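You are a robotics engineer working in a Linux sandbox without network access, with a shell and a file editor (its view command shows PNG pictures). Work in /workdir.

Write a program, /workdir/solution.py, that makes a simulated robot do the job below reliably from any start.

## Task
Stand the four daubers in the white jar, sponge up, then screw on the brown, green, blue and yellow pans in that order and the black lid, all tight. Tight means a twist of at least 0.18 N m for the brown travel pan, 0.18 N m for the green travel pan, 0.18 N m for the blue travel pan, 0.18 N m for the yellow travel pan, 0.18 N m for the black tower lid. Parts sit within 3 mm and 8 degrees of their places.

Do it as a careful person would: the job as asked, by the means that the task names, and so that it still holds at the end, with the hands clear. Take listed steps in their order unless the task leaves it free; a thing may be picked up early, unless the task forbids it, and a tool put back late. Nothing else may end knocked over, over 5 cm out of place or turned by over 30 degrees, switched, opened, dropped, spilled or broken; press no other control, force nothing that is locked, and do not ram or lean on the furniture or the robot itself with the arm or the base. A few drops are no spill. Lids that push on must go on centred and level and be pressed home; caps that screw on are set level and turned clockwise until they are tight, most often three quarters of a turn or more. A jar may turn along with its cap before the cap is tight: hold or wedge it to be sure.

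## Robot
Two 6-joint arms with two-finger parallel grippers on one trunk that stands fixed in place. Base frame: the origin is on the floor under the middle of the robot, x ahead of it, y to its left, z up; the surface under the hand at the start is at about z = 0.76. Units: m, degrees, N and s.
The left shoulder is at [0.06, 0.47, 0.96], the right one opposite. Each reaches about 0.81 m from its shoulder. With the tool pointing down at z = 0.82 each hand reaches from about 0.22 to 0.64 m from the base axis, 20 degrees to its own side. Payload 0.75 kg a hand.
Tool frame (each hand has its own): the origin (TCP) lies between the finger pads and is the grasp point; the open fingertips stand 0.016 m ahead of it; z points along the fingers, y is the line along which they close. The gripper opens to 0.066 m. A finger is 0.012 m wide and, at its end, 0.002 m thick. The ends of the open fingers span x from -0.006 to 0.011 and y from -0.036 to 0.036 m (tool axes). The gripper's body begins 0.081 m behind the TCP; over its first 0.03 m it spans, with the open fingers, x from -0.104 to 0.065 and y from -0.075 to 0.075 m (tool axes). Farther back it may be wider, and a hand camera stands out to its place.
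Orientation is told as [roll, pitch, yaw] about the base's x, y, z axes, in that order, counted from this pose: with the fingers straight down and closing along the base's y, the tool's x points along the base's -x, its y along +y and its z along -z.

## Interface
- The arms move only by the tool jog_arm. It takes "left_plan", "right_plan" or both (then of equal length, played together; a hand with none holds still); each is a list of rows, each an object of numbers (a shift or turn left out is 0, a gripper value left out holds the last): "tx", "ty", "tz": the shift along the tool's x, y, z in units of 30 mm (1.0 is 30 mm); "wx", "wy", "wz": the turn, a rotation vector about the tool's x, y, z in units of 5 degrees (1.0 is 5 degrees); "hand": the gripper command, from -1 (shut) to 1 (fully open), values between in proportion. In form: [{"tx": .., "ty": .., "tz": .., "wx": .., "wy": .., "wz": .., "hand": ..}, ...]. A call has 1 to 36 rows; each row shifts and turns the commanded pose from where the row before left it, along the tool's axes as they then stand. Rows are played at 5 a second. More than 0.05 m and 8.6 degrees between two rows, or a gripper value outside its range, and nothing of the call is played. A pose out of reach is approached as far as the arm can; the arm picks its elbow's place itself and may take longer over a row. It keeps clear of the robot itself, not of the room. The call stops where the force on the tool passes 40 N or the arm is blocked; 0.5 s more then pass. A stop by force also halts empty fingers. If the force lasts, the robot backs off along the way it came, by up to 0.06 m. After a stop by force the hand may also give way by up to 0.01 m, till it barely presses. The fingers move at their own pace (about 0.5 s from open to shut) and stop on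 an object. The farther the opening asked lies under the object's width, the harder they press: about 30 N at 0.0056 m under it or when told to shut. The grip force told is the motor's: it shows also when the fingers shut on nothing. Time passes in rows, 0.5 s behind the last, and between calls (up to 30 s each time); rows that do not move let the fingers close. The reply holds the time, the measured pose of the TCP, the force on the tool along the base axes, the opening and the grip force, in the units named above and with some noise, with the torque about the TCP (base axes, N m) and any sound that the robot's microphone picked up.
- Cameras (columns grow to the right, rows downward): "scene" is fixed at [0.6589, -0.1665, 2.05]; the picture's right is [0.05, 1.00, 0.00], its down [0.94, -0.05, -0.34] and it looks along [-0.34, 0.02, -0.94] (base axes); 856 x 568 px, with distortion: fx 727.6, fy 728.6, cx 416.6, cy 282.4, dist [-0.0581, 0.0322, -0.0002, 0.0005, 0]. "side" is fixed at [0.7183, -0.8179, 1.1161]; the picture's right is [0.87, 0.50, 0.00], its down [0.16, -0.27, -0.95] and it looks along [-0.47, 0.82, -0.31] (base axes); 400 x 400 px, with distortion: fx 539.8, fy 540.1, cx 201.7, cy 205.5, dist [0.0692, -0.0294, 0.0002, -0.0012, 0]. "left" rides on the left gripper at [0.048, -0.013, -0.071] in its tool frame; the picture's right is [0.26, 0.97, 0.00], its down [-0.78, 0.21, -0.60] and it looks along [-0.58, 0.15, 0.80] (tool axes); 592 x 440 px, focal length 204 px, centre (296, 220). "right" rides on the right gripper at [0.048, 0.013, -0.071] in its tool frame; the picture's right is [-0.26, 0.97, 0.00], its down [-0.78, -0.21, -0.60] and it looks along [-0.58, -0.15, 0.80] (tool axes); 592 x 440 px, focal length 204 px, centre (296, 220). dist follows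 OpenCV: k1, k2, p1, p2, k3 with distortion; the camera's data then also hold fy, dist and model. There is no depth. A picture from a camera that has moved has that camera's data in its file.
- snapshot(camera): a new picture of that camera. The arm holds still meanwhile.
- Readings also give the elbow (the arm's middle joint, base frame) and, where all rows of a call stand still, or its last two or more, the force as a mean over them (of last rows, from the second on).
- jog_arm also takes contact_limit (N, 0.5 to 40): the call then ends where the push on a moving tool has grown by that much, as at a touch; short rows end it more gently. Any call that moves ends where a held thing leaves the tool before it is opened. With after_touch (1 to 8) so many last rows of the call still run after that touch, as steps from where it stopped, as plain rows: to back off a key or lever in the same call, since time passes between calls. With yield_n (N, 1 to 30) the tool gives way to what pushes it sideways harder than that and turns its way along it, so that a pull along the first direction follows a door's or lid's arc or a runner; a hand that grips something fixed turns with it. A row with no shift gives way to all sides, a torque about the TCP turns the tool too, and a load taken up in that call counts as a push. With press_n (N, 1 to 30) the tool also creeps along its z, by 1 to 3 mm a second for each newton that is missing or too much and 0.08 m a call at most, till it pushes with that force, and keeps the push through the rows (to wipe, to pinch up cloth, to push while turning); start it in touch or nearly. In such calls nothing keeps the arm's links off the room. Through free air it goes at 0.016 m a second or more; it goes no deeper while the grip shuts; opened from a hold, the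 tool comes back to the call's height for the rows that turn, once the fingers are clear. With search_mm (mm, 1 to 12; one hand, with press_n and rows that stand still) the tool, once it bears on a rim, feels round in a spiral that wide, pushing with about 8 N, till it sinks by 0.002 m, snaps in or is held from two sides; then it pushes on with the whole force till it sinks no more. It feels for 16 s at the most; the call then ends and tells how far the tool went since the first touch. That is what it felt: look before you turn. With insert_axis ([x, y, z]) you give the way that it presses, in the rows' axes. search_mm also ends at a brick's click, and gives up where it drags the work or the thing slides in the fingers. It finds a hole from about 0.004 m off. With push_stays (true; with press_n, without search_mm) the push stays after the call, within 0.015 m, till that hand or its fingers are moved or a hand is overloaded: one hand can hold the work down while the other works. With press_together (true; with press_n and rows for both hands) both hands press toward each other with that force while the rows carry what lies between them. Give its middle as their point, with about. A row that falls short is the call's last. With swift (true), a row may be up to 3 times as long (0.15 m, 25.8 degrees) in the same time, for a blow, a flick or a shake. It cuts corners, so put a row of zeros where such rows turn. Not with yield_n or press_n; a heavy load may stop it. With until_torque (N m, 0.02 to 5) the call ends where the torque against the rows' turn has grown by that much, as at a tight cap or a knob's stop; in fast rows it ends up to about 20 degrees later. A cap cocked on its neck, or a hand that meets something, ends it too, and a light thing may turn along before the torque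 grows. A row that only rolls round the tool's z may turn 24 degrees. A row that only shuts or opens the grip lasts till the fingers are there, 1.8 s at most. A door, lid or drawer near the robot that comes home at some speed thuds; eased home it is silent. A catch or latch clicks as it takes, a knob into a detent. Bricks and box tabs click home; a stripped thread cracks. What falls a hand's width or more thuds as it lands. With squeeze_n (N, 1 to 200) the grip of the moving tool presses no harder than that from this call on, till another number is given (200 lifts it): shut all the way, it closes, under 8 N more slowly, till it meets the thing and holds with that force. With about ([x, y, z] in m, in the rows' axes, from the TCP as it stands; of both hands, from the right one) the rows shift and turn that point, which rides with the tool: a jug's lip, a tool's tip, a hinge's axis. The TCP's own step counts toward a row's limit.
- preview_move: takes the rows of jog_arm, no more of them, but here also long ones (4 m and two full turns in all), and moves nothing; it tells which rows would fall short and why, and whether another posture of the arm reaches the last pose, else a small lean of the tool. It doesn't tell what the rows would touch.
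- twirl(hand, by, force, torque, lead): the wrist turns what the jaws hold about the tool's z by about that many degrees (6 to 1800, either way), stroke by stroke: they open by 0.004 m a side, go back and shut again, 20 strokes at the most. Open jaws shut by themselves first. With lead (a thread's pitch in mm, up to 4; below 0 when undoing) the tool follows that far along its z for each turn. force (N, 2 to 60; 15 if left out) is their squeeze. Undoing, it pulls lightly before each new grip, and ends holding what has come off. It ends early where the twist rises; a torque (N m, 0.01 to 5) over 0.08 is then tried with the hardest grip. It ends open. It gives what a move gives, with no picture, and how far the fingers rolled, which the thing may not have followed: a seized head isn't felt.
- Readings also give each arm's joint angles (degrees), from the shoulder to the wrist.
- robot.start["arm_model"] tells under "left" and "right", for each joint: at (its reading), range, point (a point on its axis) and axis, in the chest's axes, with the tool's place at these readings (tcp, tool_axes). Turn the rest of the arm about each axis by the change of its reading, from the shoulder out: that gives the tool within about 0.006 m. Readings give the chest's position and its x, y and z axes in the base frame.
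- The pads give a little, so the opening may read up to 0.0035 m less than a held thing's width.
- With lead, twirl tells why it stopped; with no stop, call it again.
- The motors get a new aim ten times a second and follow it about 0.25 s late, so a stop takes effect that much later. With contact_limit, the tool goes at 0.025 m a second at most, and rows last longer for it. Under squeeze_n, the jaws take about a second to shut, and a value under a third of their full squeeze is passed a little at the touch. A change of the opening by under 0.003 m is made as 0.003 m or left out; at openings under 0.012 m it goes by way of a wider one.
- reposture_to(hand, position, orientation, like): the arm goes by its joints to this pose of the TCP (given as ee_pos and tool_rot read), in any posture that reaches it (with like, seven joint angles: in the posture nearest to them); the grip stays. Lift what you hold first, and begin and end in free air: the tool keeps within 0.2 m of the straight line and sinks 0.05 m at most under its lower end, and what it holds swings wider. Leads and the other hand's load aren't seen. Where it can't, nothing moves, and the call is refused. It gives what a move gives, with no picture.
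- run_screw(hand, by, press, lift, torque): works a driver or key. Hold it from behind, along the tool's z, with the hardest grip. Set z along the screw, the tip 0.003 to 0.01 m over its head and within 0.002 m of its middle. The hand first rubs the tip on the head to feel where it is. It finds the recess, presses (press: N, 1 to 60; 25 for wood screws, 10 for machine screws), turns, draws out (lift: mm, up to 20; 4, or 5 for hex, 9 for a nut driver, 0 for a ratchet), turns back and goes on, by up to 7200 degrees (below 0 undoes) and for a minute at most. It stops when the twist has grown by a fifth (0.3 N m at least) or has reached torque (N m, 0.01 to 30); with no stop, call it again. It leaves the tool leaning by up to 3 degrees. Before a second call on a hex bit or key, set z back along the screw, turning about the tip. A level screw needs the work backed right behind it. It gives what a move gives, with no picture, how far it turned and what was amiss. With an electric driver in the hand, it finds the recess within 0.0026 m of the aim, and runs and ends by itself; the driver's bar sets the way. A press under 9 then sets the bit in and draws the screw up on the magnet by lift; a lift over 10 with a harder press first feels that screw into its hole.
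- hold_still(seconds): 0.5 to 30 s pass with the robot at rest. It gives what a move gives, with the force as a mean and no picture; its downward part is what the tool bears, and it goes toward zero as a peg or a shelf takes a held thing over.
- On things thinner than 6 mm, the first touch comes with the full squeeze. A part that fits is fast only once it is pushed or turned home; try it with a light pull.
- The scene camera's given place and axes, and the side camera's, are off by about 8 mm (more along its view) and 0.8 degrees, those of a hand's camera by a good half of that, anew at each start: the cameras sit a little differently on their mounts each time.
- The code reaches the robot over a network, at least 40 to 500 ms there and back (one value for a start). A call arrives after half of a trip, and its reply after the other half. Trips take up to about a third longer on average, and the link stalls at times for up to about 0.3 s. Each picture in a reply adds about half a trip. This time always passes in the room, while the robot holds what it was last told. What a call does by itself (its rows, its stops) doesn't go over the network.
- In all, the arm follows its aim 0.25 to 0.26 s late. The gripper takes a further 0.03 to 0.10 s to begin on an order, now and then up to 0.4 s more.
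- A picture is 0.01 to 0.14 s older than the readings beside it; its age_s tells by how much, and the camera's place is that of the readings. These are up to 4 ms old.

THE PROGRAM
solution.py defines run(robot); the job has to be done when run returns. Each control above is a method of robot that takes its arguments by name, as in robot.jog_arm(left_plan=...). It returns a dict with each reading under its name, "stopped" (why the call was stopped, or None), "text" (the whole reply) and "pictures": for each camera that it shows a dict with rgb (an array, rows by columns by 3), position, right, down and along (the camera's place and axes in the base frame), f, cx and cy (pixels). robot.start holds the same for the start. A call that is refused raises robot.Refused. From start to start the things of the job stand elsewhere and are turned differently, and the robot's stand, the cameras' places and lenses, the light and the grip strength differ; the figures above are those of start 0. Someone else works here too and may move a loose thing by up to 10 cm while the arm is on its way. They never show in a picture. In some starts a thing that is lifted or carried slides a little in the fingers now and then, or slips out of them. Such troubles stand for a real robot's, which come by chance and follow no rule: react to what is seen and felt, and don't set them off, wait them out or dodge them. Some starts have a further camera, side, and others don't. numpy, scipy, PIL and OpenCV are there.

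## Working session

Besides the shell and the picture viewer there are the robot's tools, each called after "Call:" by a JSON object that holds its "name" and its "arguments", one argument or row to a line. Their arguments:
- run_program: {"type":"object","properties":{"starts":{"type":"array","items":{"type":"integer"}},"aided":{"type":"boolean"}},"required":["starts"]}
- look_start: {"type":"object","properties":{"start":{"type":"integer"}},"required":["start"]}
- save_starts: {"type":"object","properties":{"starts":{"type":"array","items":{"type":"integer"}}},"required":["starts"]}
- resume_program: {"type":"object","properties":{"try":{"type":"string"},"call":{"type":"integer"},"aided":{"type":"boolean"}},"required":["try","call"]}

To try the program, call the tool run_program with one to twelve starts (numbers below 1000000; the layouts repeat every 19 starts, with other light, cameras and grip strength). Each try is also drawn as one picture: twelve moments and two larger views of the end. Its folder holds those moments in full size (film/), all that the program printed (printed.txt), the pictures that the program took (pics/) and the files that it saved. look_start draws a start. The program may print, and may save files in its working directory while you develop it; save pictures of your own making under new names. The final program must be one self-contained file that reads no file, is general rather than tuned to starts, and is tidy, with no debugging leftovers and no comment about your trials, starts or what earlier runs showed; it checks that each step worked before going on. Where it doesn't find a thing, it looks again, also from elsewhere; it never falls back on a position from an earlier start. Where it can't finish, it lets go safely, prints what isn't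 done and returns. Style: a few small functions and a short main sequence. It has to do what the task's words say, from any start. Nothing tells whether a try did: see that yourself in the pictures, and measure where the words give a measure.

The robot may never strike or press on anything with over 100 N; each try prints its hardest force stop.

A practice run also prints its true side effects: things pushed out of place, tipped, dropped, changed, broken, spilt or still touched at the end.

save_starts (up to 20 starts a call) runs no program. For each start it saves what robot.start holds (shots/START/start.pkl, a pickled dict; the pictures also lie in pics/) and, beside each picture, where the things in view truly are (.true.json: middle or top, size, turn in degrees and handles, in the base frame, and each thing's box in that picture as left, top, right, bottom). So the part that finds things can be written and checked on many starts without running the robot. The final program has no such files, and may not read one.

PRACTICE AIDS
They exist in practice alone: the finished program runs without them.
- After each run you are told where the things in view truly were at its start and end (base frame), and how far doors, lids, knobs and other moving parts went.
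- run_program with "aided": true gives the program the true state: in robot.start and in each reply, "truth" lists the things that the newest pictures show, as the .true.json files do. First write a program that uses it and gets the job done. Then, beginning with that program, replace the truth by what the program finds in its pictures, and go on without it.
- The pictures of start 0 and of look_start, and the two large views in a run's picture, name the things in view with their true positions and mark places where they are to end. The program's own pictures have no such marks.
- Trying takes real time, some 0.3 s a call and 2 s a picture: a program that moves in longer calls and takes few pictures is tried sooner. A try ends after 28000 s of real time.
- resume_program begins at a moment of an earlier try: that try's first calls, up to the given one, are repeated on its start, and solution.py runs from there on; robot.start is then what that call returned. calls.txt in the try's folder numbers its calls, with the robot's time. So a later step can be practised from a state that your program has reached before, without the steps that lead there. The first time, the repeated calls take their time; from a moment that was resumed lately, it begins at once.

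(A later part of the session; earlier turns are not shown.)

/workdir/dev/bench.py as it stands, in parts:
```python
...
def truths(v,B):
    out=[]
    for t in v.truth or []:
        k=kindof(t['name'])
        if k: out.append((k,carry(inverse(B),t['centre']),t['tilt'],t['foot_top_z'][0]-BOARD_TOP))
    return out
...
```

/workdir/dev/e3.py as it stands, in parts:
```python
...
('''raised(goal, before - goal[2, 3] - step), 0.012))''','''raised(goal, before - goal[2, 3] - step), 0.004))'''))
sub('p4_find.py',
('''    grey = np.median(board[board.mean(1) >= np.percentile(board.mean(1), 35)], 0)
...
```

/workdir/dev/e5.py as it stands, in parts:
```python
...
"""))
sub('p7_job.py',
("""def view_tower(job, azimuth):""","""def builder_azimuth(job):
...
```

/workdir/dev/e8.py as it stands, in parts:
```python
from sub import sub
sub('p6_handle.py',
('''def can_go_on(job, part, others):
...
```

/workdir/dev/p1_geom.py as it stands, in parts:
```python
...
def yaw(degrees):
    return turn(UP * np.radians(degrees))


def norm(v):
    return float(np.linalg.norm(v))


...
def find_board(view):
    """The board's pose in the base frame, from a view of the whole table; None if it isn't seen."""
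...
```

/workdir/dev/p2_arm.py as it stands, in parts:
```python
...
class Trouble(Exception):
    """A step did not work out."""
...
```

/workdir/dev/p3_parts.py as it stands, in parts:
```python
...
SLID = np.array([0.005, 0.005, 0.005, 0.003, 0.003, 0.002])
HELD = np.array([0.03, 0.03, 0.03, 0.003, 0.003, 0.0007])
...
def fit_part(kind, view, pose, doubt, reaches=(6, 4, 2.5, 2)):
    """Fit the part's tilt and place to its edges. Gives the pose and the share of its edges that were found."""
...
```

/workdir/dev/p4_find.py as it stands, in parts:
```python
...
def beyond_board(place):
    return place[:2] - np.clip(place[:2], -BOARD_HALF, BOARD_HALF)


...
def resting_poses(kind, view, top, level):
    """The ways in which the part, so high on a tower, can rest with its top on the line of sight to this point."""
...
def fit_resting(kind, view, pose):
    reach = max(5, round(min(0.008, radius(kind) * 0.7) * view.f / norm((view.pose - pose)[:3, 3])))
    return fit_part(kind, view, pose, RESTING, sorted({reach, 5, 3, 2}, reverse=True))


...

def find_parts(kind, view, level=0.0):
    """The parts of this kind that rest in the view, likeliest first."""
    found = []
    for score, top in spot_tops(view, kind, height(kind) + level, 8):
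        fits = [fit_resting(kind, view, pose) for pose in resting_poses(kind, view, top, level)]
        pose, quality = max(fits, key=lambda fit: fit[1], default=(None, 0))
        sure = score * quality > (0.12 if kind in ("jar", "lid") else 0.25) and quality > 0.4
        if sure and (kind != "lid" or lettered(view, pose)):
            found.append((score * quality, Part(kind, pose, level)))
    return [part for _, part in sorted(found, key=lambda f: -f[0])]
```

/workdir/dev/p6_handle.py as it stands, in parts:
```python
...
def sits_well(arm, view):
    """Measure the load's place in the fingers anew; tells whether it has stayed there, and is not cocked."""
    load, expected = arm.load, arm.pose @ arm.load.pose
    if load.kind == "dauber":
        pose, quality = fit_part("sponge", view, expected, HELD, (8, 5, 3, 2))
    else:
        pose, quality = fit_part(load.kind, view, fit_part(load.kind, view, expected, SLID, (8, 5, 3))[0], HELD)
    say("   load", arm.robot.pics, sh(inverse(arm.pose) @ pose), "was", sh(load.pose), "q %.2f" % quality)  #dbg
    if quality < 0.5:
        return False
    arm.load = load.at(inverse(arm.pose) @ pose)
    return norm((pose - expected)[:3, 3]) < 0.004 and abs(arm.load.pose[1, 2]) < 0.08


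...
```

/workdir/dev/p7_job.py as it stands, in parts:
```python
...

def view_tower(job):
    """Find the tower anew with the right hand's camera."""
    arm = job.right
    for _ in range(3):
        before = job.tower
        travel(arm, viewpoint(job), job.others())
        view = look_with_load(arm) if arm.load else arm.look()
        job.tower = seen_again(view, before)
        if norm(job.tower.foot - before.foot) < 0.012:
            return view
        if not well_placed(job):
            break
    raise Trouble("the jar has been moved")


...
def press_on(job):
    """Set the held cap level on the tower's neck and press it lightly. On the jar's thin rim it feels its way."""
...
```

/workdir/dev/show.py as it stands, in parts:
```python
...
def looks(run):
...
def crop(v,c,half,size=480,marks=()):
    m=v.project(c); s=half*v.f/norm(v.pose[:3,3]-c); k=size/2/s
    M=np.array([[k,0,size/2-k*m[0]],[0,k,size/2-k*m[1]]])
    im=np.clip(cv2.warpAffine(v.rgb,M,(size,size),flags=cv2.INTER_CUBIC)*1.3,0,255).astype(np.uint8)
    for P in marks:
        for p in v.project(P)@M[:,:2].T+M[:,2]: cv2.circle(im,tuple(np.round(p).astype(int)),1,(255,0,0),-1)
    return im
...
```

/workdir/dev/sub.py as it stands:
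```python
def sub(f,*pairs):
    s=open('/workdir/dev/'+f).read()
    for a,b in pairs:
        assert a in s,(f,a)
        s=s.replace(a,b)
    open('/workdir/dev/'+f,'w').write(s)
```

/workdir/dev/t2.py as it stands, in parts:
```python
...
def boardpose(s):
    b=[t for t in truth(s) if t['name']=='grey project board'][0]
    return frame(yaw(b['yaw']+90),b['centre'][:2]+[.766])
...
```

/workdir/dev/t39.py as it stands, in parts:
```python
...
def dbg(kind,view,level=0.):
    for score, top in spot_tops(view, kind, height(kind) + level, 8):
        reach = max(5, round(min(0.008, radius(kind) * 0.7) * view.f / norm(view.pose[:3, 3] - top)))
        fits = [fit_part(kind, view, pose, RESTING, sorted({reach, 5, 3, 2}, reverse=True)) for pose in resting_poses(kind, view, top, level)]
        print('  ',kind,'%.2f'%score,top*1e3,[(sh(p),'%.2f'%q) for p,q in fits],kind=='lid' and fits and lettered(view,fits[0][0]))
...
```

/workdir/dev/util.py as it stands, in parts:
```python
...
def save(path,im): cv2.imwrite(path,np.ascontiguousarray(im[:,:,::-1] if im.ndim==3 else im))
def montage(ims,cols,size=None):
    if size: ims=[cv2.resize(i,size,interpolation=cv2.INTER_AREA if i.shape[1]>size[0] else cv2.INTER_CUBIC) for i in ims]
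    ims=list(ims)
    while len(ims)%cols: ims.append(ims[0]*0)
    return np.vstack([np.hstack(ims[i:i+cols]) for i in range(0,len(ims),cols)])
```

Call:
{"name": "run_program", "arguments": {
  "starts": [31,40,13,47,48,49,52,53],
  "aided": true
}}

```text
start 31: the program ran to its end; ended at 1318 s after 733 calls; force stops 0; side effects: none; picture: runs/042_start31/film.png
truly, at the start (base frame, m): white dauber jar middle [0.471, 0.096, 0.782], turned 58.0 degrees; dauber middle [0.348, 0.094, 0.78], turned -47.0 degrees; dauber middle [0.285, -0.199, 0.78], turned 2.0 degrees; dauber middle [0.453, -0.279, 0.78], turned 166.0 degrees; dauber middle [0.326, -0.141, 0.78], turned -111.0 degrees; brown travel pan middle [0.464, -0.18, 0.775], turned 47.0 degrees; green travel pan middle [0.33, 0.168, 0.775], turned 14.0 degrees; blue travel pan middle [0.263, -0.315, 0.774], turned 127.0 degrees; yellow travel pan middle [0.288, 0.032, 0.775], turned -70.0 degrees; black tower lid middle [0.456, 0.009, 0.773], turned -180.0 degrees; grey project board middle [0.355, -0.05, 0.763], turned -90.0 degrees; empty cellophane sleeve middle [0.642, 0.299, 0.76], its own corners [[0.569, 0.324, 0.76], [0.589, 0.242, 0.761], [0.715, 0.274, 0.762], [0.695, 0.356, 0.762]], 100% lying open; blue card offcut middle [0.565, 0.47, 0.76], turned 14.0 degrees; fine red paintbrush middle [0.574, -0.041, 0.768], turned -33.0 degrees; ochre pastel lid middle [0.751, 0.227, 0.772], turned -4.0 degrees; ochre pastel pan middle [0.751, 0.227, 0.767], turned -4.0 degrees
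truly, at the end (base frame, m): white dauber jar middle [0.337, -0.052, 0.783], turned -80.0 degrees; dauber middle [0.326, -0.043, 0.784], turned 141.0 degrees; dauber middle [0.346, -0.04, 0.784], turned -34.0 degrees; dauber middle [0.326, -0.063, 0.784], turned 173.0 degrees; dauber middle [0.348, -0.06, 0.784], turned 58.0 degrees; brown travel pan middle [0.337, -0.052, 0.805], turned -174.0 degrees; green travel pan middle [0.337, -0.052, 0.819], turned 156.0 degrees; blue travel pan middle [0.337, -0.052, 0.833], turned -67.0 degrees; yellow travel pan middle [0.337, -0.052, 0.847], turned 136.0 degrees; black tower lid middle [0.337, -0.052, 0.858], turned 40.0 degrees; blue card offcut middle [0.565, 0.47, 0.76], turned 14.0 degrees; navy card middle [0.59, -0.47, 0.76], turned -4.0 degrees
The daubers are in the jar, and the pans and the lid are on and tight.

start 40: the program ran to its end; ended at 1450 s after 721 calls; force stops 0; side effects: none; picture: runs/042_start40/film.png
truly, at the start (base frame, m): white dauber jar middle [0.299, 0.03, 0.783], turned 17.0 degrees; dauber middle [0.363, -0.167, 0.78], turned 167.0 degrees; dauber middle [0.376, 0.149, 0.78], turned 80.0 degrees; dauber middle [0.478, -0.072, 0.774], turned 89.0 degrees; dauber middle [0.368, -0.041, 0.78], turned -136.0 degrees; brown travel pan middle [0.441, -0.132, 0.775], turned 122.0 degrees; green travel pan middle [0.311, 0.182, 0.775], turned -24.0 degrees; blue travel pan middle [0.286, -0.152, 0.775], turned 123.0 degrees; yellow travel pan middle [0.475, 0.179, 0.773], turned 81.0 degrees; black tower lid middle [0.269, -0.235, 0.773], turned -85.0 degrees; grey project board middle [0.348, 0.007, 0.763], turned -90.0 degrees; fine red paintbrush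 middle [0.574, -0.041, 0.768], turned -33.0 degrees; glass craft mat middle [0.69, -0.033, 0.762], turned -90.0 degrees; empty cellophane sleeve middle [0.642, 0.299, 0.76], its own corners [[0.569, 0.324, 0.76], [0.589, 0.242, 0.761], [0.715, 0.274, 0.762], [0.695, 0.356, 0.762]], 100% lying open; landscape card middle [0.698, -0.088, 0.767], turned -136.0 degrees; blue card offcut middle [0.565, 0.47, 0.76], turned 14.0 degrees
truly, at the end (base frame, m): white dauber jar middle [0.298, -0.066, 0.783], turned -96.0 degrees; dauber middle [0.287, -0.074, 0.784], turned 75.0 degrees; dauber middle [0.289, -0.055, 0.784], turned 94.0 degrees; dauber middle [0.311, -0.059, 0.784], turned -71.0 degrees; dauber middle [0.307, -0.079, 0.784], turned 96.0 degrees; brown travel pan middle [0.298, -0.066, 0.805], turned -125.0 degrees; green travel pan middle [0.298, -0.066, 0.819], turned 116.0 degrees; blue travel pan middle [0.298, -0.066, 0.833], turned -64.0 degrees; yellow travel pan middle [0.298, -0.066, 0.847], turned 36.0 degrees; black tower lid middle [0.298, -0.066, 0.858], turned 139.0 degrees; blue card offcut middle [0.565, 0.47, 0.76], turned 14.0 degrees; navy card middle [0.59, -0.47, 0.76], turned -4.0 degrees
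Trouble: the jar is not where it was
The daubers are in the jar, and the pans and the lid are on and tight.

start 13: the program ran to its end; ended at 1608 s after 874 calls; force stops 0; side effects: none; picture: runs/042_start13/film.png
truly, at the start (base frame, m): white dauber jar middle [0.405, 0.1, 0.783], turned -118.0 degrees; dauber middle [0.504, -0.03, 0.78], turned -95.0 degrees; dauber middle [0.451, -0.175, 0.78], turned -73.0 degrees; dauber middle [0.342, -0.372, 0.78], turned 81.0 degrees; dauber middle [0.532, -0.222, 0.78], turned 66.0 degrees; brown travel pan middle [0.391, -0.135, 0.775], turned -111.0 degrees; green travel pan middle [0.498, 0.115, 0.775], turned -149.0 degrees; blue travel pan middle [0.552, -0.341, 0.775], turned -118.0 degrees; yellow travel pan middle [0.4, -0.02, 0.775], turned -154.0 degrees; black tower lid middle [0.537, -0.094, 0.773], turned 74.0 degrees; grey project board middle [0.439, -0.126, 0.763], turned -90.0 degrees
truly, at the end (base frame, m): white dauber jar middle [0.363, -0.063, 0.783], turned -132.0 degrees; dauber middle [0.349, -0.065, 0.784], turned -158.0 degrees; dauber middle [0.378, -0.059, 0.784], turned -89.0 degrees; dauber middle [0.365, -0.075, 0.784], turned 93.0 degrees; dauber middle [0.362, -0.05, 0.784], turned 2.0 degrees; brown travel pan middle [0.363, -0.063, 0.805], turned 82.0 degrees; green travel pan middle [0.363, -0.063, 0.819], turned 86.0 degrees; blue travel pan middle [0.363, -0.063, 0.833], turned 144.0 degrees; yellow travel pan middle [0.363, -0.063, 0.847], turned 71.0 degrees; black tower lid middle [0.363, -0.063, 0.858], turned -73.0 degrees
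The daubers are in the jar, and the pans and the lid are on and tight.

start 47: the program ran to its end; ended at 1670 s after 840 calls; force stops 0; side effects: none; picture: runs/042_start47/film.png
truly, at the start (base frame, m): white dauber jar middle [0.464, 0.059, 0.783], turned -52.0 degrees; dauber middle [0.516, -0.108, 0.78], turned -164.0 degrees; dauber middle [0.385, -0.06, 0.78], turned 97.0 degrees; dauber middle [0.334, -0.184, 0.78], turned 71.0 degrees; dauber middle [0.409, 0.204, 0.78], turned -131.0 degrees; brown travel pan middle [0.541, -0.199, 0.775], turned 138.0 degrees; green travel pan middle [0.411, -0.132, 0.775], turned -149.0 degrees; blue travel pan middle [0.437, -0.244, 0.775], turned 180.0 degrees; yellow travel pan middle [0.498, 0.211, 0.775], turned -18.0 degrees; black tower lid middle [0.354, -0.247, 0.773], turned -135.0 degrees; grey project board middle [0.442, -0.007, 0.763], turned -91.0 degrees; fine red paintbrush middle [0.674, -0.041, 0.768], turned -33.0 degrees
truly, at the end (base frame, m): white dauber jar middle [0.365, -0.05, 0.783], turned -96.0 degrees; dauber middle [0.357, -0.04, 0.784], turned 152.0 degrees; dauber middle [0.376, -0.04, 0.784], turned 104.0 degrees; dauber middle [0.371, -0.063, 0.784], turned 41.0 degrees; dauber middle [0.355, -0.061, 0.784], turned -85.0 degrees; brown travel pan middle [0.365, -0.05, 0.805], turned 47.0 degrees; green travel pan middle [0.365, -0.05, 0.819], turned 78.0 degrees; blue travel pan middle [0.365, -0.05, 0.833], turned 56.0 degrees; yellow travel pan middle [0.365, -0.05, 0.847], turned 66.0 degrees; black tower lid middle [0.365, -0.05, 0.858], turned 108.0 degrees
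Trouble: the dauber is not where it was
Trouble: the brown has slipped in the fingers
The daubers are in the jar, and the pans and the lid are on and tight.

start 48: the program ran to its end; ended at 1505 s after 727 calls; force stops 0; side effects: none; picture: runs/042_start48/film.png
truly, at the start (base frame, m): white dauber jar middle [0.457, -0.041, 0.783], turned -2.0 degrees; dauber middle [0.479, 0.129, 0.78], turned 143.0 degrees; dauber middle [0.477, -0.19, 0.78], turned 145.0 degrees; dauber middle [0.378, -0.093, 0.78], turned -12.0 degrees; dauber middle [0.298, -0.161, 0.78], turned -133.0 degrees; brown travel pan middle [0.464, -0.276, 0.775], turned 68.0 degrees; green travel pan middle [0.293, 0.088, 0.775], turned -156.0 degrees; blue travel pan middle [0.298, -0.255, 0.775], turned 101.0 degrees; yellow travel pan middle [0.472, 0.074, 0.775], turned 88.0 degrees; black tower lid middle [0.375, -0.161, 0.773], turned 102.0 degrees; grey project board middle [0.375, -0.043, 0.763], turned -89.0 degrees
truly, at the end (base frame, m): white dauber jar middle [0.299, -0.056, 0.783], turned -95.0 degrees; dauber middle [0.289, -0.047, 0.784], turned 83.0 degrees; dauber middle [0.288, -0.063, 0.784], turned 41.0 degrees; dauber middle [0.307, -0.067, 0.784], turned -92.0 degrees; dauber middle [0.308, -0.047, 0.784], turned 97.0 degrees; brown travel pan middle [0.299, -0.056, 0.805], turned -143.0 degrees; green travel pan middle [0.299, -0.056, 0.819], turned 15.0 degrees; blue travel pan middle [0.299, -0.056, 0.833], turned -51.0 degrees; yellow travel pan middle [0.299, -0.056, 0.847], turned 139.0 degrees; black tower lid middle [0.299, -0.056, 0.858], turned -20.0 degrees
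Trouble: the dauber is not where it was
The daubers are in the jar, and the pans and the lid are on and tight.

start 49: the program ran to its end; ended at 1817 s after 842 calls; force stops 0; side effects: none; picture: runs/042_start49/film.png
truly, at the start (base frame, m): white dauber jar middle [0.355, -0.037, 0.783], turned 180.0 degrees; dauber middle [0.452, 0.06, 0.78], turned 15.0 degrees; dauber middle [0.357, 0.168, 0.78], turned 53.0 degrees; dauber middle [0.412, -0.038, 0.78], turned -149.0 degrees; dauber middle [0.533, -0.186, 0.78], turned -134.0 degrees; brown travel pan middle [0.362, -0.301, 0.773], turned 64.0 degrees; green travel pan middle [0.492, -0.031, 0.775], turned -146.0 degrees; blue travel pan middle [0.521, -0.268, 0.775], turned -41.0 degrees; yellow travel pan middle [0.465, 0.118, 0.775], turned 162.0 degrees; black tower lid middle [0.374, -0.2, 0.773], turned 129.0 degrees; grey project board middle [0.444, -0.027, 0.763], turned -95.0 degrees
truly, at the end (base frame, m): white dauber jar middle [0.362, -0.095, 0.783], turned 151.0 degrees; dauber middle [0.357, -0.08, 0.784], turned -16.0 degrees; dauber middle [0.349, -0.098, 0.784], turned 118.0 degrees; dauber middle [0.375, -0.092, 0.784], turned 139.0 degrees; dauber middle [0.368, -0.108, 0.784], turned 158.0 degrees; brown travel pan middle [0.362, -0.095, 0.805], turned -129.0 degrees; green travel pan middle [0.362, -0.095, 0.819], turned 71.0 degrees; blue travel pan middle [0.362, -0.095, 0.833], turned 150.0 degrees; yellow travel pan middle [0.362, -0.095, 0.847], turned 160.0 degrees; black tower lid middle [0.362, -0.095, 0.858], turned 10.0 degrees
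Trouble: the dauber is not where it was
The daubers are in the jar, and the pans and the lid are on and tight.

start 52: the program ran to its end; ended at 1714 s after 967 calls; force stops 0; side effects: none; picture: runs/042_start52/film.png
truly, at the start (base frame, m): white dauber jar middle [0.502, 0.044, 0.783], turned -80.0 degrees; dauber middle [0.533, 0.124, 0.774], turned -85.0 degrees; dauber middle [0.275, -0.082, 0.767], turned -89.0 degrees; dauber middle [0.275, 0.011, 0.767], turned -89.0 degrees; dauber middle [0.322, -0.047, 0.78], turned -41.0 degrees; brown travel pan middle [0.457, -0.292, 0.775], turned 151.0 degrees; green travel pan middle [0.467, 0.176, 0.775], turned 49.0 degrees; blue travel pan middle [0.342, -0.15, 0.775], turned 29.0 degrees; yellow travel pan middle [0.424, 0.03, 0.775], turned -164.0 degrees; black tower lid middle [0.507, -0.082, 0.773], turned -87.0 degrees; grey project board middle [0.405, -0.05, 0.763], turned -90.0 degrees; fine red paintbrush middle [0.624, -0.041, 0.768], turned -33.0 degrees
truly, at the end (base frame, m): white dauber jar middle [0.363, -0.078, 0.783], turned -124.0 degrees; dauber middle [0.348, -0.08, 0.784], turned -167.0 degrees; dauber middle [0.36, -0.064, 0.784], turned -148.0 degrees; dauber middle [0.366, -0.092, 0.784], turned 164.0 degrees; dauber middle [0.377, -0.076, 0.784], turned 3.0 degrees; brown travel pan middle [0.363, -0.078, 0.805], turned 23.0 degrees; green travel pan middle [0.363, -0.078, 0.819], turned 46.0 degrees; blue travel pan middle [0.363, -0.078, 0.833], turned -105.0 degrees; yellow travel pan middle [0.363, -0.078, 0.847], turned 152.0 degrees; black tower lid middle [0.363, -0.078, 0.858], turned -174.0 degrees
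Trouble: the green has slipped in the fingers
The daubers are in the jar, and the pans and the lid are on and tight.

start 53: the program ran to its end; ended at 1390 s after 752 calls; force stops 0; side effects: none; picture: runs/042_start53/film.png
truly, at the start (base frame, m): white dauber jar middle [0.432, -0.101, 0.783], turned -22.0 degrees; dauber middle [0.326, -0.273, 0.78], turned 62.0 degrees; dauber middle [0.248, 0.046, 0.78], turned 150.0 degrees; dauber middle [0.301, 0.008, 0.78], turned 15.0 degrees; dauber middle [0.373, -0.098, 0.78], turned 176.0 degrees; brown travel pan middle [0.415, -0.253, 0.775], turned -166.0 degrees; green travel pan middle [0.37, -0.001, 0.775], turned -138.0 degrees; blue travel pan middle [0.267, -0.264, 0.775], turned -93.0 degrees; yellow travel pan middle [0.457, 0.121, 0.775], turned 59.0 degrees; black tower lid middle [0.414, -0.35, 0.773], turned -69.0 degrees; grey project board middle [0.357, -0.089, 0.763], turned -88.0 degrees; fine red paintbrush middle [0.574, -0.091, 0.768], turned -33.0 degrees; empty cellophane sleeve middle [0.642, 0.249, 0.76], its own corners [[0.569, 0.274, 0.76], [0.589, 0.192, 0.761], [0.715, 0.223, 0.762], [0.695, 0.306, 0.762]], 100% lying open; landscape card middle [0.698, -0.138, 0.767], turned -136.0 degrees; glass craft mat middle [0.69, -0.083, 0.762], turned -90.0 degrees; blue card offcut middle [0.565, 0.42, 0.76], turned 14.0 degrees
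truly, at the end (base frame, m): white dauber jar middle [0.312, -0.146, 0.783], turned -75.0 degrees; dauber middle [0.306, -0.159, 0.784], turned 98.0 degrees; dauber middle [0.302, -0.141, 0.784], turned 120.0 degrees; dauber middle [0.32, -0.134, 0.784], turned -65.0 degrees; dauber middle [0.325, -0.155, 0.784], turned 123.0 degrees; brown travel pan middle [0.312, -0.146, 0.805], turned 47.0 degrees; green travel pan middle [0.312, -0.146, 0.819], turned -150.0 degrees; blue travel pan middle [0.312, -0.146, 0.833], turned 153.0 degrees; yellow travel pan middle [0.312, -0.146, 0.847], turned -52.0 degrees; black tower lid middle [0.312, -0.146, 0.858], turned 123.0 degrees; blue card offcut middle [0.565, 0.42, 0.76], turned 14.0 degrees
Trouble: the dauber is not where it was
Trouble: the lid is not where it was
The daubers are in the jar, and the pans and the lid are on and tight.
```

```bash
cd /workdir && cat > dev/st.sh <<'E'
for r in /workdir/runs/$1_start*; do echo -n "${r##*/}: "; grep -E "SEAT|gap|TROUBLE|search|bad grip|DONE" $r/dbg.txt | awk '/search/{printf " s"} /bad grip/{printf " b"} /SEAT/{printf " %s",substr($2,1,2)} /gap/{printf ":%s",$2} /TROUBLE/{printf " T"} /DONE/{printf " done"}'; echo; done
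E
sh dev/st.sh 042; grep -h -A1 search runs/042*/dbg.txt | cut -c1-140
```

```text
042_start13:  s br:4.1 s br:4.4 br:1.7:0.8 gr:1.9:0.3 bl:2.7:0.7 ye:2.2:0.5 li:2.4:0.7 done
042_start31:  s br:1.6:0.3 gr:1.9:0.2 bl:1.8:1.3 ye:2.3:0.5 li:2.6:0.7 done
042_start40:  T s br:1.0:0.2 gr:1.7:0.3 bl:2.2:0.3 ye:2.2:0.4 li:2.1:0.1 done
042_start47:  b T T s br:1.6:0.0 gr:2.1:0.6 bl:2.7:0.7 ye:2.1:0.9 li:2.6:0.8 done
042_start48:  T br:1.3:0.6 gr:1.7:0.3 bl:2.2:0.8 ye:2.1:0.5 li:2.6:0.7 done
042_start49:  b T s br:1.8:0.4 gr:2.1:0.5 bl:2.4:0.5 ye:1.9:0.3 li:2.4:0.5 done
042_start52:  s br:1.6:0.3 T gr:1.7:0.5 bl:2.0:0.6 ye:2.3:0.8 li:3.1 done
042_start53:  T s br:4.2 br:1.8:1.3 gr:2.0:1.0 bl:2.3:0.7 ye:2.7:0.5 T li:5.2 li:2.5:4.8 done
   search [1.  0.9 4.7] : [[1.0, 0.0, 0.0001], [0.0, 1.0, 0.0], [-0.0001, 0.0, 1.0]]
   SEAT brown [0.1 0.7 8.5] [-0.1  0.7  4.5] [1.  0.9 4.7] az 50
--
   search [-1.1 -0.9  5.1] st axes: [[1.0, 0.0, 0.0], [0.0, 1.0, 0.0], [0.0, 0.0, 1.0]]
   SEAT brown [0.4 0.1 9.3] [1.5 2.  4.8] [-1.1 -0.9  5.1] az 50
--
   search [-0.4 -0.5  1.7] , 0.0, 0.0001], [0.0, 1.0, -0.0001], [-0.0001, 0.0001, 1.0]]
   SEAT brown [-0.1  0.7  8.7] [0.3 1.  4.3] [-0.4 -0.5  1.7] az 57
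--
   search [-4.9  3.6  1.2] st axes: [[1.0, 0.0, 0.0], [0.0, 1.0, 0.0], [0.0, 0.0, 1.0]]
   SEAT brown [-0.2 -0.3  8.1] [-0.2 -0.9  3.4] [-4.9  3.6  1.2] az 61
--
   search [3.3 5.8 1.9] , 0.0, 0.0001], [0.0, 1.0, -0.0001], [-0.0001, 0.0001, 1.0]]
   SEAT brown [-0.4 -0.3  8.4] [0.2 0.6 3.9] [3.3 5.8 1.9] az 56
--
   search [0.1 6.3 1.6] , 0.0, 0.0001], [0.0, 1.0, -0.0001], [-0.0001, 0.0001, 1.0]]
   SEAT brown [-0.2 -0.4  7.8] [-0.1  0.9  4.4] [0.1 6.3 1.6] az 54
--
   search [ 3.1 -0.5  1.5] : [[1.0, 0.0, 0.0001], [0.0, 1.0, 0.0], [-0.0001, 0.0, 1.0]]
   SEAT brown [0.7 0.2 8.6] [1.1 0.7 4.1] [ 3.1 -0.5  1.5] az 51
--
   search [2.2 4.2 4.2] : [[1.0, 0.0, 0.0001], [0.0, 1.0, 0.0], [-0.0001, 0.0, 1.0]]
   SEAT brown [-0.1  0.   7.4] [1.4 0.6 4.2] [2.2 4.2 4.2] az 49
```

```bash
cd /workdir && awk '/== step 4 4/{f=1} f' runs/042_start53/dbg.txt | cut -c1-150; for s in 47 48 49 53 40; do grep -B4 -A2 -m1 "not where" runs/042_start$s/dbg.txt | grep -v "crept\|look " | cut -c1-200; echo; done
```

```text
== step 4 4 call 615 pic 97
   still lid q 0.36 colour 0.52 [ 1.2 -3.4 -0. ]
TROUBLE the lid is not where it was at call 619 pic 98
survey yel[-46 -55] lid[  36 -254]
== step 4 4 call 623 pic 99
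   seen lid [  34.9 -254.2   -0.2] tilt [  0.4 -12.5] moved [-0.7 -0.3 -0.2]
   seen lid [  49.9 -261.5   -0. ] tilt [0. 0.] moved [15.  -7.3  0.1]
   seen lid [  49.4 -262.5   -0. ] tilt [-0.  0.] moved [-0.6 -1.   0. ]
   grip 0.0525 33.1 [ 0.4 -0.   0.7]
   load 103 [ 4.4 -0.4 20.4] tilt [1.3 2. ] was [ 3.4 -0.  22.2] tilt [0.2 0.1] q 0.83
   seen yellow [-45.6 -56.4  71.2] tilt [-0.  0.] moved [ 0.5 -1.3  0. ]
   crept [-0.6  0.   0.3]
   look 104 [ 1.5  0.6 -0.3]
   load 104 [ 4.4 -0.3 20.2] tilt [2.8 2.3] was [ 4.4 -0.4 20.4] tilt [1.3 2. ] q 0.83
   load 105 [ 4.1 -0.3 21.4] tilt [4.6 2.9] was [ 4.4 -0.3 20.2] tilt [2.8 2.3] q 0.84
   SEAT lid [ 0.6 -0.3  7.5] [3.  2.8 5.8] [3.4 3.6 5.8] az 49
   load 106 [ 3.9 -0.3 21.7] tilt [6.7 2.5] was [ 4.1 -0.3 21.4] tilt [4.6 2.9] q 0.99
   gap 5.2 [-43.7 -54.   90.4] tilt [ 1.3 -0.2]
   look 107 [-1.4 -0.6 -0.7]
   load 107 [ 3.5 -0.4 22.5] tilt [8.7 2. ] was [ 3.9 -0.3 21.7] tilt [6.7 2.5] q 0.84
   load 108 [ 3.3 -0.3 22.8] tilt [9.8 1.3] was [ 3.5 -0.4 22.5] tilt [8.7 2. ] q 0.98
   seen yellow [-46.4 -57.5  71.3] tilt [-0.  0.] moved [-0.9 -1.1  0. ]
   move 2.0 [-3.1 -1.3  0.4] [ 2.2 -0.7 -2.1] [-1.4  1.9  1. ] [ 0.8 -0.9  1. ] 0.4
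   look 109 [ 1.5  0.8 -0.4]
   load 109 [ 3.3 -0.3 22.4] tilt [10.3  1.7] was [ 3.3 -0.3 22.8] tilt [9.8 1.3] q 0.99
   load 110 [ 3.2 -0.3 22.7] tilt [10.7  1.4] was [ 3.3 -0.3 22.4] tilt [10.3  1.7] q 0.98
   SEAT lid [-0.5  0.2  8.4] [-0.5 -0.4  2.7] [2.1 3.3 2.5] az 49
   load 111 [ 3.2 -0.3 22.6] tilt [10.9  1.3] was [ 3.2 -0.3 22.7] tilt [10.7  1.4] q 0.99
   gap 2.5 [-44.9 -55.   87.7] tilt [-0.2 -0.5]
   load 112 [ 4.2  0.2 24.4] tilt [9.  1.1] was [ 3.2 -0.3 22.6] tilt [10.9  1.3] q 0.89
   gap 4.8 [-43.4 -53.   87.2] tilt [-11.3   9.2]
   load 113 [ 4.3  0.1 24.7] tilt [7.8 0.8] was [ 4.2  0.2 24.4] tilt [9.  1.1] q 0.93
   still yellow q 0.10 colour 0.00 [-3.6 -0.4 -0. ]
   (no grid)
   load 115 [ 4.5 -0.2 23.9] tilt [ 6.3 -0.3] was [ 4.3  0.1 24.7] tilt [7.8 0.8] q 0.90
 5:0.09/0.04 10:0.07/0.02 15:0.07/0.02 20:0.08/0.04 25:0.09/0.04 30:0.09/0.04 35:0.06/0.02 40:0.12/0.00 45:0.21/-0.08 48:0.22/-0.04 51:0.22/-0.12 54:0
   load 117 [ 4.7  0.  23.4] tilt [ 4.7 -0.8] was [ 4.5 -0.2 23.9] tilt [ 6.3 -0.3] q 0.97
 5:0.37/-0.18 6.25:0.37/-0.14 7.5:0.43/-0.21 8.75:0.43/-0.19 10:0.34/-0.21 11.25:0.38/-0.23 12.5:0.41/-0.27 13.75:0.44/-0.27 15:0.55/-0.39
   load 118 [ 4.4  0.  23.1] tilt [ 4. -1.] was [ 4.7  0.  23.4] tilt [ 4.7 -0.8] q 0.99
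   seen lid [-46.8 -56.5  85.2] tilt [ 0. -0.] moved [-0.4  1.  -0.1]
   tower [-46.9 -56.5  85.1] tilt [0.3 0.1] level 85.2 q 1.00
survey lid[-47 -55]
DONE troubles 2 calls 752
   grip 0.0 25.9 [ 1.2 -0.4 -0.8]
   bad grip
move dauber left Grip(along=0.0185, opening=0.026, lean=36) 340 to [  0. -45.   0.]
   still dauber q 0.20 colour 0.01 [ 1.7 -1.4  0. ]
TROUBLE the dauber is not where it was at call 238 pic 36
survey jar[-75 -43] bro[ 102 -190] gre[ -29 -126] blu[  -1 -237] yel[ 52 219] lid[ -84 -242] dau[-89 139]
== step 3 0 call 243 pic 37

   slots 84.0 0.49 [24, 21, 31, 97]
survey jar[-75 -14] bro[  86 -234] gre[-80 132] blu[ -79 -211] yel[ 99 116] lid[  -1 -118] dau[107 171] dau[ 102 -148] dau[ -78 -117]
== step 1 0 call 80 pic 17
   still dauber q 0.15 colour 0.01 [1.2 0.1 0. ]
TROUBLE the dauber is not where it was at call 84 pic 18
survey jar[-75 -14] bro[  86 -234] gre[-80 132] blu[ -79 -211] yel[ 99 116] lid[  -1 -118] dau[-54 -72] dau[107 170] dau[ 102 -148]
== step 1 0 call 90 pic 19

   seen dauber [ 102.2 -151.2    0. ] tilt [0.  0.1] moved [-0.7 -0.9  0. ]
   grip 0.0 19.1 [0.5 0.6 0.1]
   bad grip
   still dauber q 0.18 colour 0.01 [-2.6 -1.2 -0. ]
TROUBLE the dauber is not where it was at call 114 pic 22
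survey jar[-75 -72] bro[ -60 -278]t7 gre[48  1] blu[  97 -233] yel[  9 147] lid[ -55 -178] dau[ 1 89] dau[-103  189] dau[ 85 -74]
== step 1 0 call 120 pic 23

   slots 67.0 0.44 [26, 22, 24, 100]
survey jar[-45 -59] bro[  53 -166] gre[15 88] blu[ -95 -172] yel[106 207] lid[  36 -253] dau[-53  99] dau[ -37 -183] dau[-105  138]
== step 1 0 call 90 pic 19
   still dauber q 0.27 colour 0.01 [ 2.1 -1.1  0. ]
TROUBLE the dauber is not where it was at call 94 pic 20
survey jar[-45 -59] bro[  53 -166] gre[15 88] blu[ -95 -172] yel[106 207] lid[  35 -252] dau[   2 -223] dau[-53  99] dau[-105  138]
== step 1 0 call 100 pic 21

== step 0 0 call 24 pic 8
move jar right Grip(along=0.014, opening=0.066, lean=12) 60 to [   0. -105.    0.]
   still jar q 0.23 colour 0.07 [-1.2  0.6  0. ]
TROUBLE the jar is not where it was at call 27 pic 9
survey jar[-49 -75] bro[  93 -139] gre[-37 175] blu[ -62 -159] yel[126 172]t8 lid[ -78 -243] dau[ 29 142] dau[ 21 -48] dau[  16 -175] dau[131 -79]
== step 0 0 call 30 pic 10
```

```bash
cd /workdir/dev && python - <<'E'
import sys
from t39 import *
from bench import truths; import t2
V=looks('042_start53'); B=t2.boardpose(53%19)
for n in (97,98,100,101,102,103):
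    v=V[n]; print(n,[(c*1e3,t) for k,c,t,z in truths(v,B) if k=='lid'])
    if v.cam!='scene' and n<103: dbg('lid',v)
save('/tmp/a.png',montage([crop(V[n],np.array([.045,-.258,.012]),.06,360) for n in (98,100,102)],3))
E
```

```text
[0, 0]
97 [(array([  47.9, -262.8,    6. ]), 12)]
98 [(array([  47.9, -262.8,    6. ]), 12)]
   lid 0.45 [  40.5 -257.    13.7] [('[  37.6 -257.4   -0. ] tilt [-0.  0.]', '0.37'), ('[  36.7 -255.4   -0.2] tilt [ -0.6 -12.5]', '0.45')] True
100 [(array([  47.9, -262.8,    6. ]), 12)]
   lid 0.27 [  34.5 -255.5   13.7] [('[  35.6 -255.7    0. ] tilt [-0.  0.]', '0.43'), ('[  34.6 -253.8   -0.2] tilt [  0.2 -12.5]', '0.47')] True
101 [(array([  47.9, -262.8,    6. ]), 12)]
   lid 0.70 [  46.5 -261.5   13.7] [('[  49.9 -261.6   -0. ] tilt [0. 0.]', '0.80'), ('[  49.3 -261.    -0.2] tilt [ -0.9 -12.4]', '0.75')] True
102 [(array([  47.9, -262.8,    6. ]), 12)]
   lid 0.65 [  46.5 -261.5   13.7] [('[  49.3 -262.5   -0. ] tilt [-0.  0.]', '0.74'), ('[  48.9 -261.9   -0.1] tilt [  0.1 -12.5]', '0.73')] True
103 [(array([-10.3, -36.7, 133. ]), 12)]
```

View /tmp/a.png

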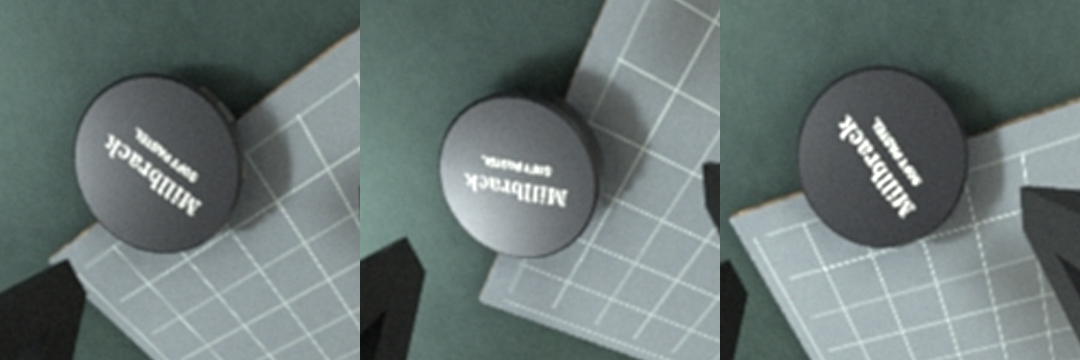

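```bash
cd /workdir/dev && python - <<'E'
from sub import sub
sub('p4_find.py',('''def find_parts(kind, view, level=0.0):''','''def best_fit(kind, view, top, level):
    """The likeliest resting pose with the part's top about here, and its quality. A gleam can put the lid's top off."""
    def likelihood(fit):
        pose, quality = fit
        would_tip = pose[2, 2] > 0.999 and pose[2, 3] > level - 0.002 and norm(beyond_board(pose[:3, 3])) > 0.001
        return quality - 0.2 * would_tip

    tops = [top] + [top + 0.009 * yaw(degrees)[:, 0] for degrees in range(0, 360, 60) if kind == "lid"]
    poses = [pose for top in tops for pose in resting_poses(kind, view, top, level)]
    return max((fit_resting(kind, view, pose) for pose in poses), key=likelihood, default=(None, 0))


def find_parts(kind, view, level=0.0):'''),
('''        fits = [fit_resting(kind, view, pose) for pose in resting_poses(kind, view, top, level)]
        pose, quality = max(fits, key=lambda fit: fit[1], default=(None, 0))
''','''        pose, quality = best_fit(kind, view, top, level)
'''))
sub('p6_handle.py',('''tells whether it has stayed there, and is not cocked."""''','''tells whether it has stayed where it was."""'''),
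('''        pose, quality = fit_part(load.kind, view, fit_part(load.kind, view, expected, SLID, (8, 5, 3))[0], HELD)
''','''        pose, quality = fit_part(load.kind, view, expected, SLID, (8, 5, 3))
        for _ in range(6):
            before, (pose, quality) = pose, fit_part(load.kind, view, pose, HELD)
            if norm((pose - before)[:3, 2]) < 0.02:
                break
'''),
(''' < 0.004 and abs(arm.load.pose[1, 2]) < 0.08
''',''' < 0.004
'''))
sub('p7_job.py',('''        view_tower(job)
        press_on(job)
''','''        view_tower(job)
        if norm(arm.load.pose[:2, 2]) > 0.09:
            raise Trouble("the %s is held askew" % arm.load.kind)
        press_on(job)
'''))
E
python - <<'E'
import sys; sys.path.insert(0,'/workdir/dev')
import os; os.chdir('/workdir/dev')
from t39 import *
V=looks('042_start53')
for n in (97,98,100,101,102):
    v=V[n]
    if v.cam=='scene': find_board(v)
    print(n,[sh(p.pose) for p in find_parts('lid',v)])
E
time python bench.py 035_start10 035_start11 035_start12 035_start14 035_start17 037_start31 037_start25 034_start0 034_start2 042_start53 042_start47 042_start49 2>&1 | tail -22;  python bench.py starts | grep -v MISS
```

```text
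97 ['[  35.5 -254.2    0. ] tilt [0. 0.]']
98 ['[  49.7 -261.    -0.7] tilt [ -0.5 -11.5]']
100 ['[  34.9 -254.2   -0.2] tilt [  0.4 -12.5]']
101 ['[  49.2 -261.2   -0.2] tilt [ -1.  -12.4]']
102 ['[  48.8 -261.8   -0.1] tilt [  0.4 -12.5]']
042_start53 8 scene lid MISS [  47.9 -262.8    7. ] 12 15
042_start53 11 scene lid MISS [  47.9 -262.8    7. ] 12 17
042_start53 12 lid MISS [  47.9 -262.8    7. ] 12 999
042_start53 13 lid MISS [  47.9 -262.8    7. ] 12 18
042_start53 19 scene lid MISS [  47.9 -262.8    7. ] 12 15
042_start53 21 scene lid MISS [  47.9 -262.8    7. ] 12 14
042_start53 27 scene lid MISS [  47.9 -262.8    7. ] 12 999
042_start53 33 scene lid MISS [  47.9 -262.8    7. ] 12 15
042_start53 39 scene lid MISS [  47.9 -262.8    7. ] 12 15
042_start53 57 scene lid MISS [  47.9 -262.8    7. ] 12 17
042_start53 70 scene lid MISS [  47.9 -262.8    7. ] 12 15
042_start53 82 scene lid MISS [  47.9 -262.8    6. ] 12 15
042_start53 97 scene lid MISS [  47.9 -262.8    6. ] 12 15
042_start53 99 scene lid MISS [  47.9 -262.8    6. ] 12 15
042_start53 100 lid MISS [  47.9 -262.8    6. ] 12 15
042_start47 27 dauber FALSE rank 1 of 1 [-49.5 254.4   7.3] 89
042_start49 11 scene lid FALSE rank 1 of 1 [-147.1 -198.6    0.8] 0
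042_start49 61 scene lid FALSE rank 1 of 1 [-147.2 -198.5    0.8] 0
042_start49 83 lid MISS [ -54.7 -178.4    7. ] 0 999
042_start49 85 lid MISS [ -54.7 -178.4    7. ] 0 999
042_start49 98 lid MISS [ -54.7 -178.4    7. ] 0 999
[999, 535]
start 3 lid FALSE rank 1 of 1 [-173.9 -167.5    0.8] 0
start 105 jar FALSE rank 0 of 1 [ 82.  -26.2  17. ] 0
start 105 dauber FALSE rank 0 of 4 [ 101.1 -175.2   14. ] 0
start 105 dauber FALSE rank 1 of 4 [  2.6 -77.5  14. ] 0
start 105 dauber FALSE rank 2 of 4 [ -78.2 -144.4   14. ] 0
start 105 dauber FALSE rank 3 of 4 [107.7 144.   14. ] 0
start 105 green FALSE rank 0 of 1 [-80.2 104.6   9.3] 0
start 105 blue FALSE rank 0 of 1 [ -78.7 -236.5    9.3] 0
start 105 yellow FALSE rank 0 of 1 [99.1 88.8  9.3] 0
start 105 lid FALSE rank 0 of 1 [  -0.9 -144.7    6.8] 0
start 108 lid FALSE rank 1 of 1 [-189.   -15.8    0.9] 0
[390, 0]
real	3m19.966s
user	3m16.109s
sys	0m3.543s
```

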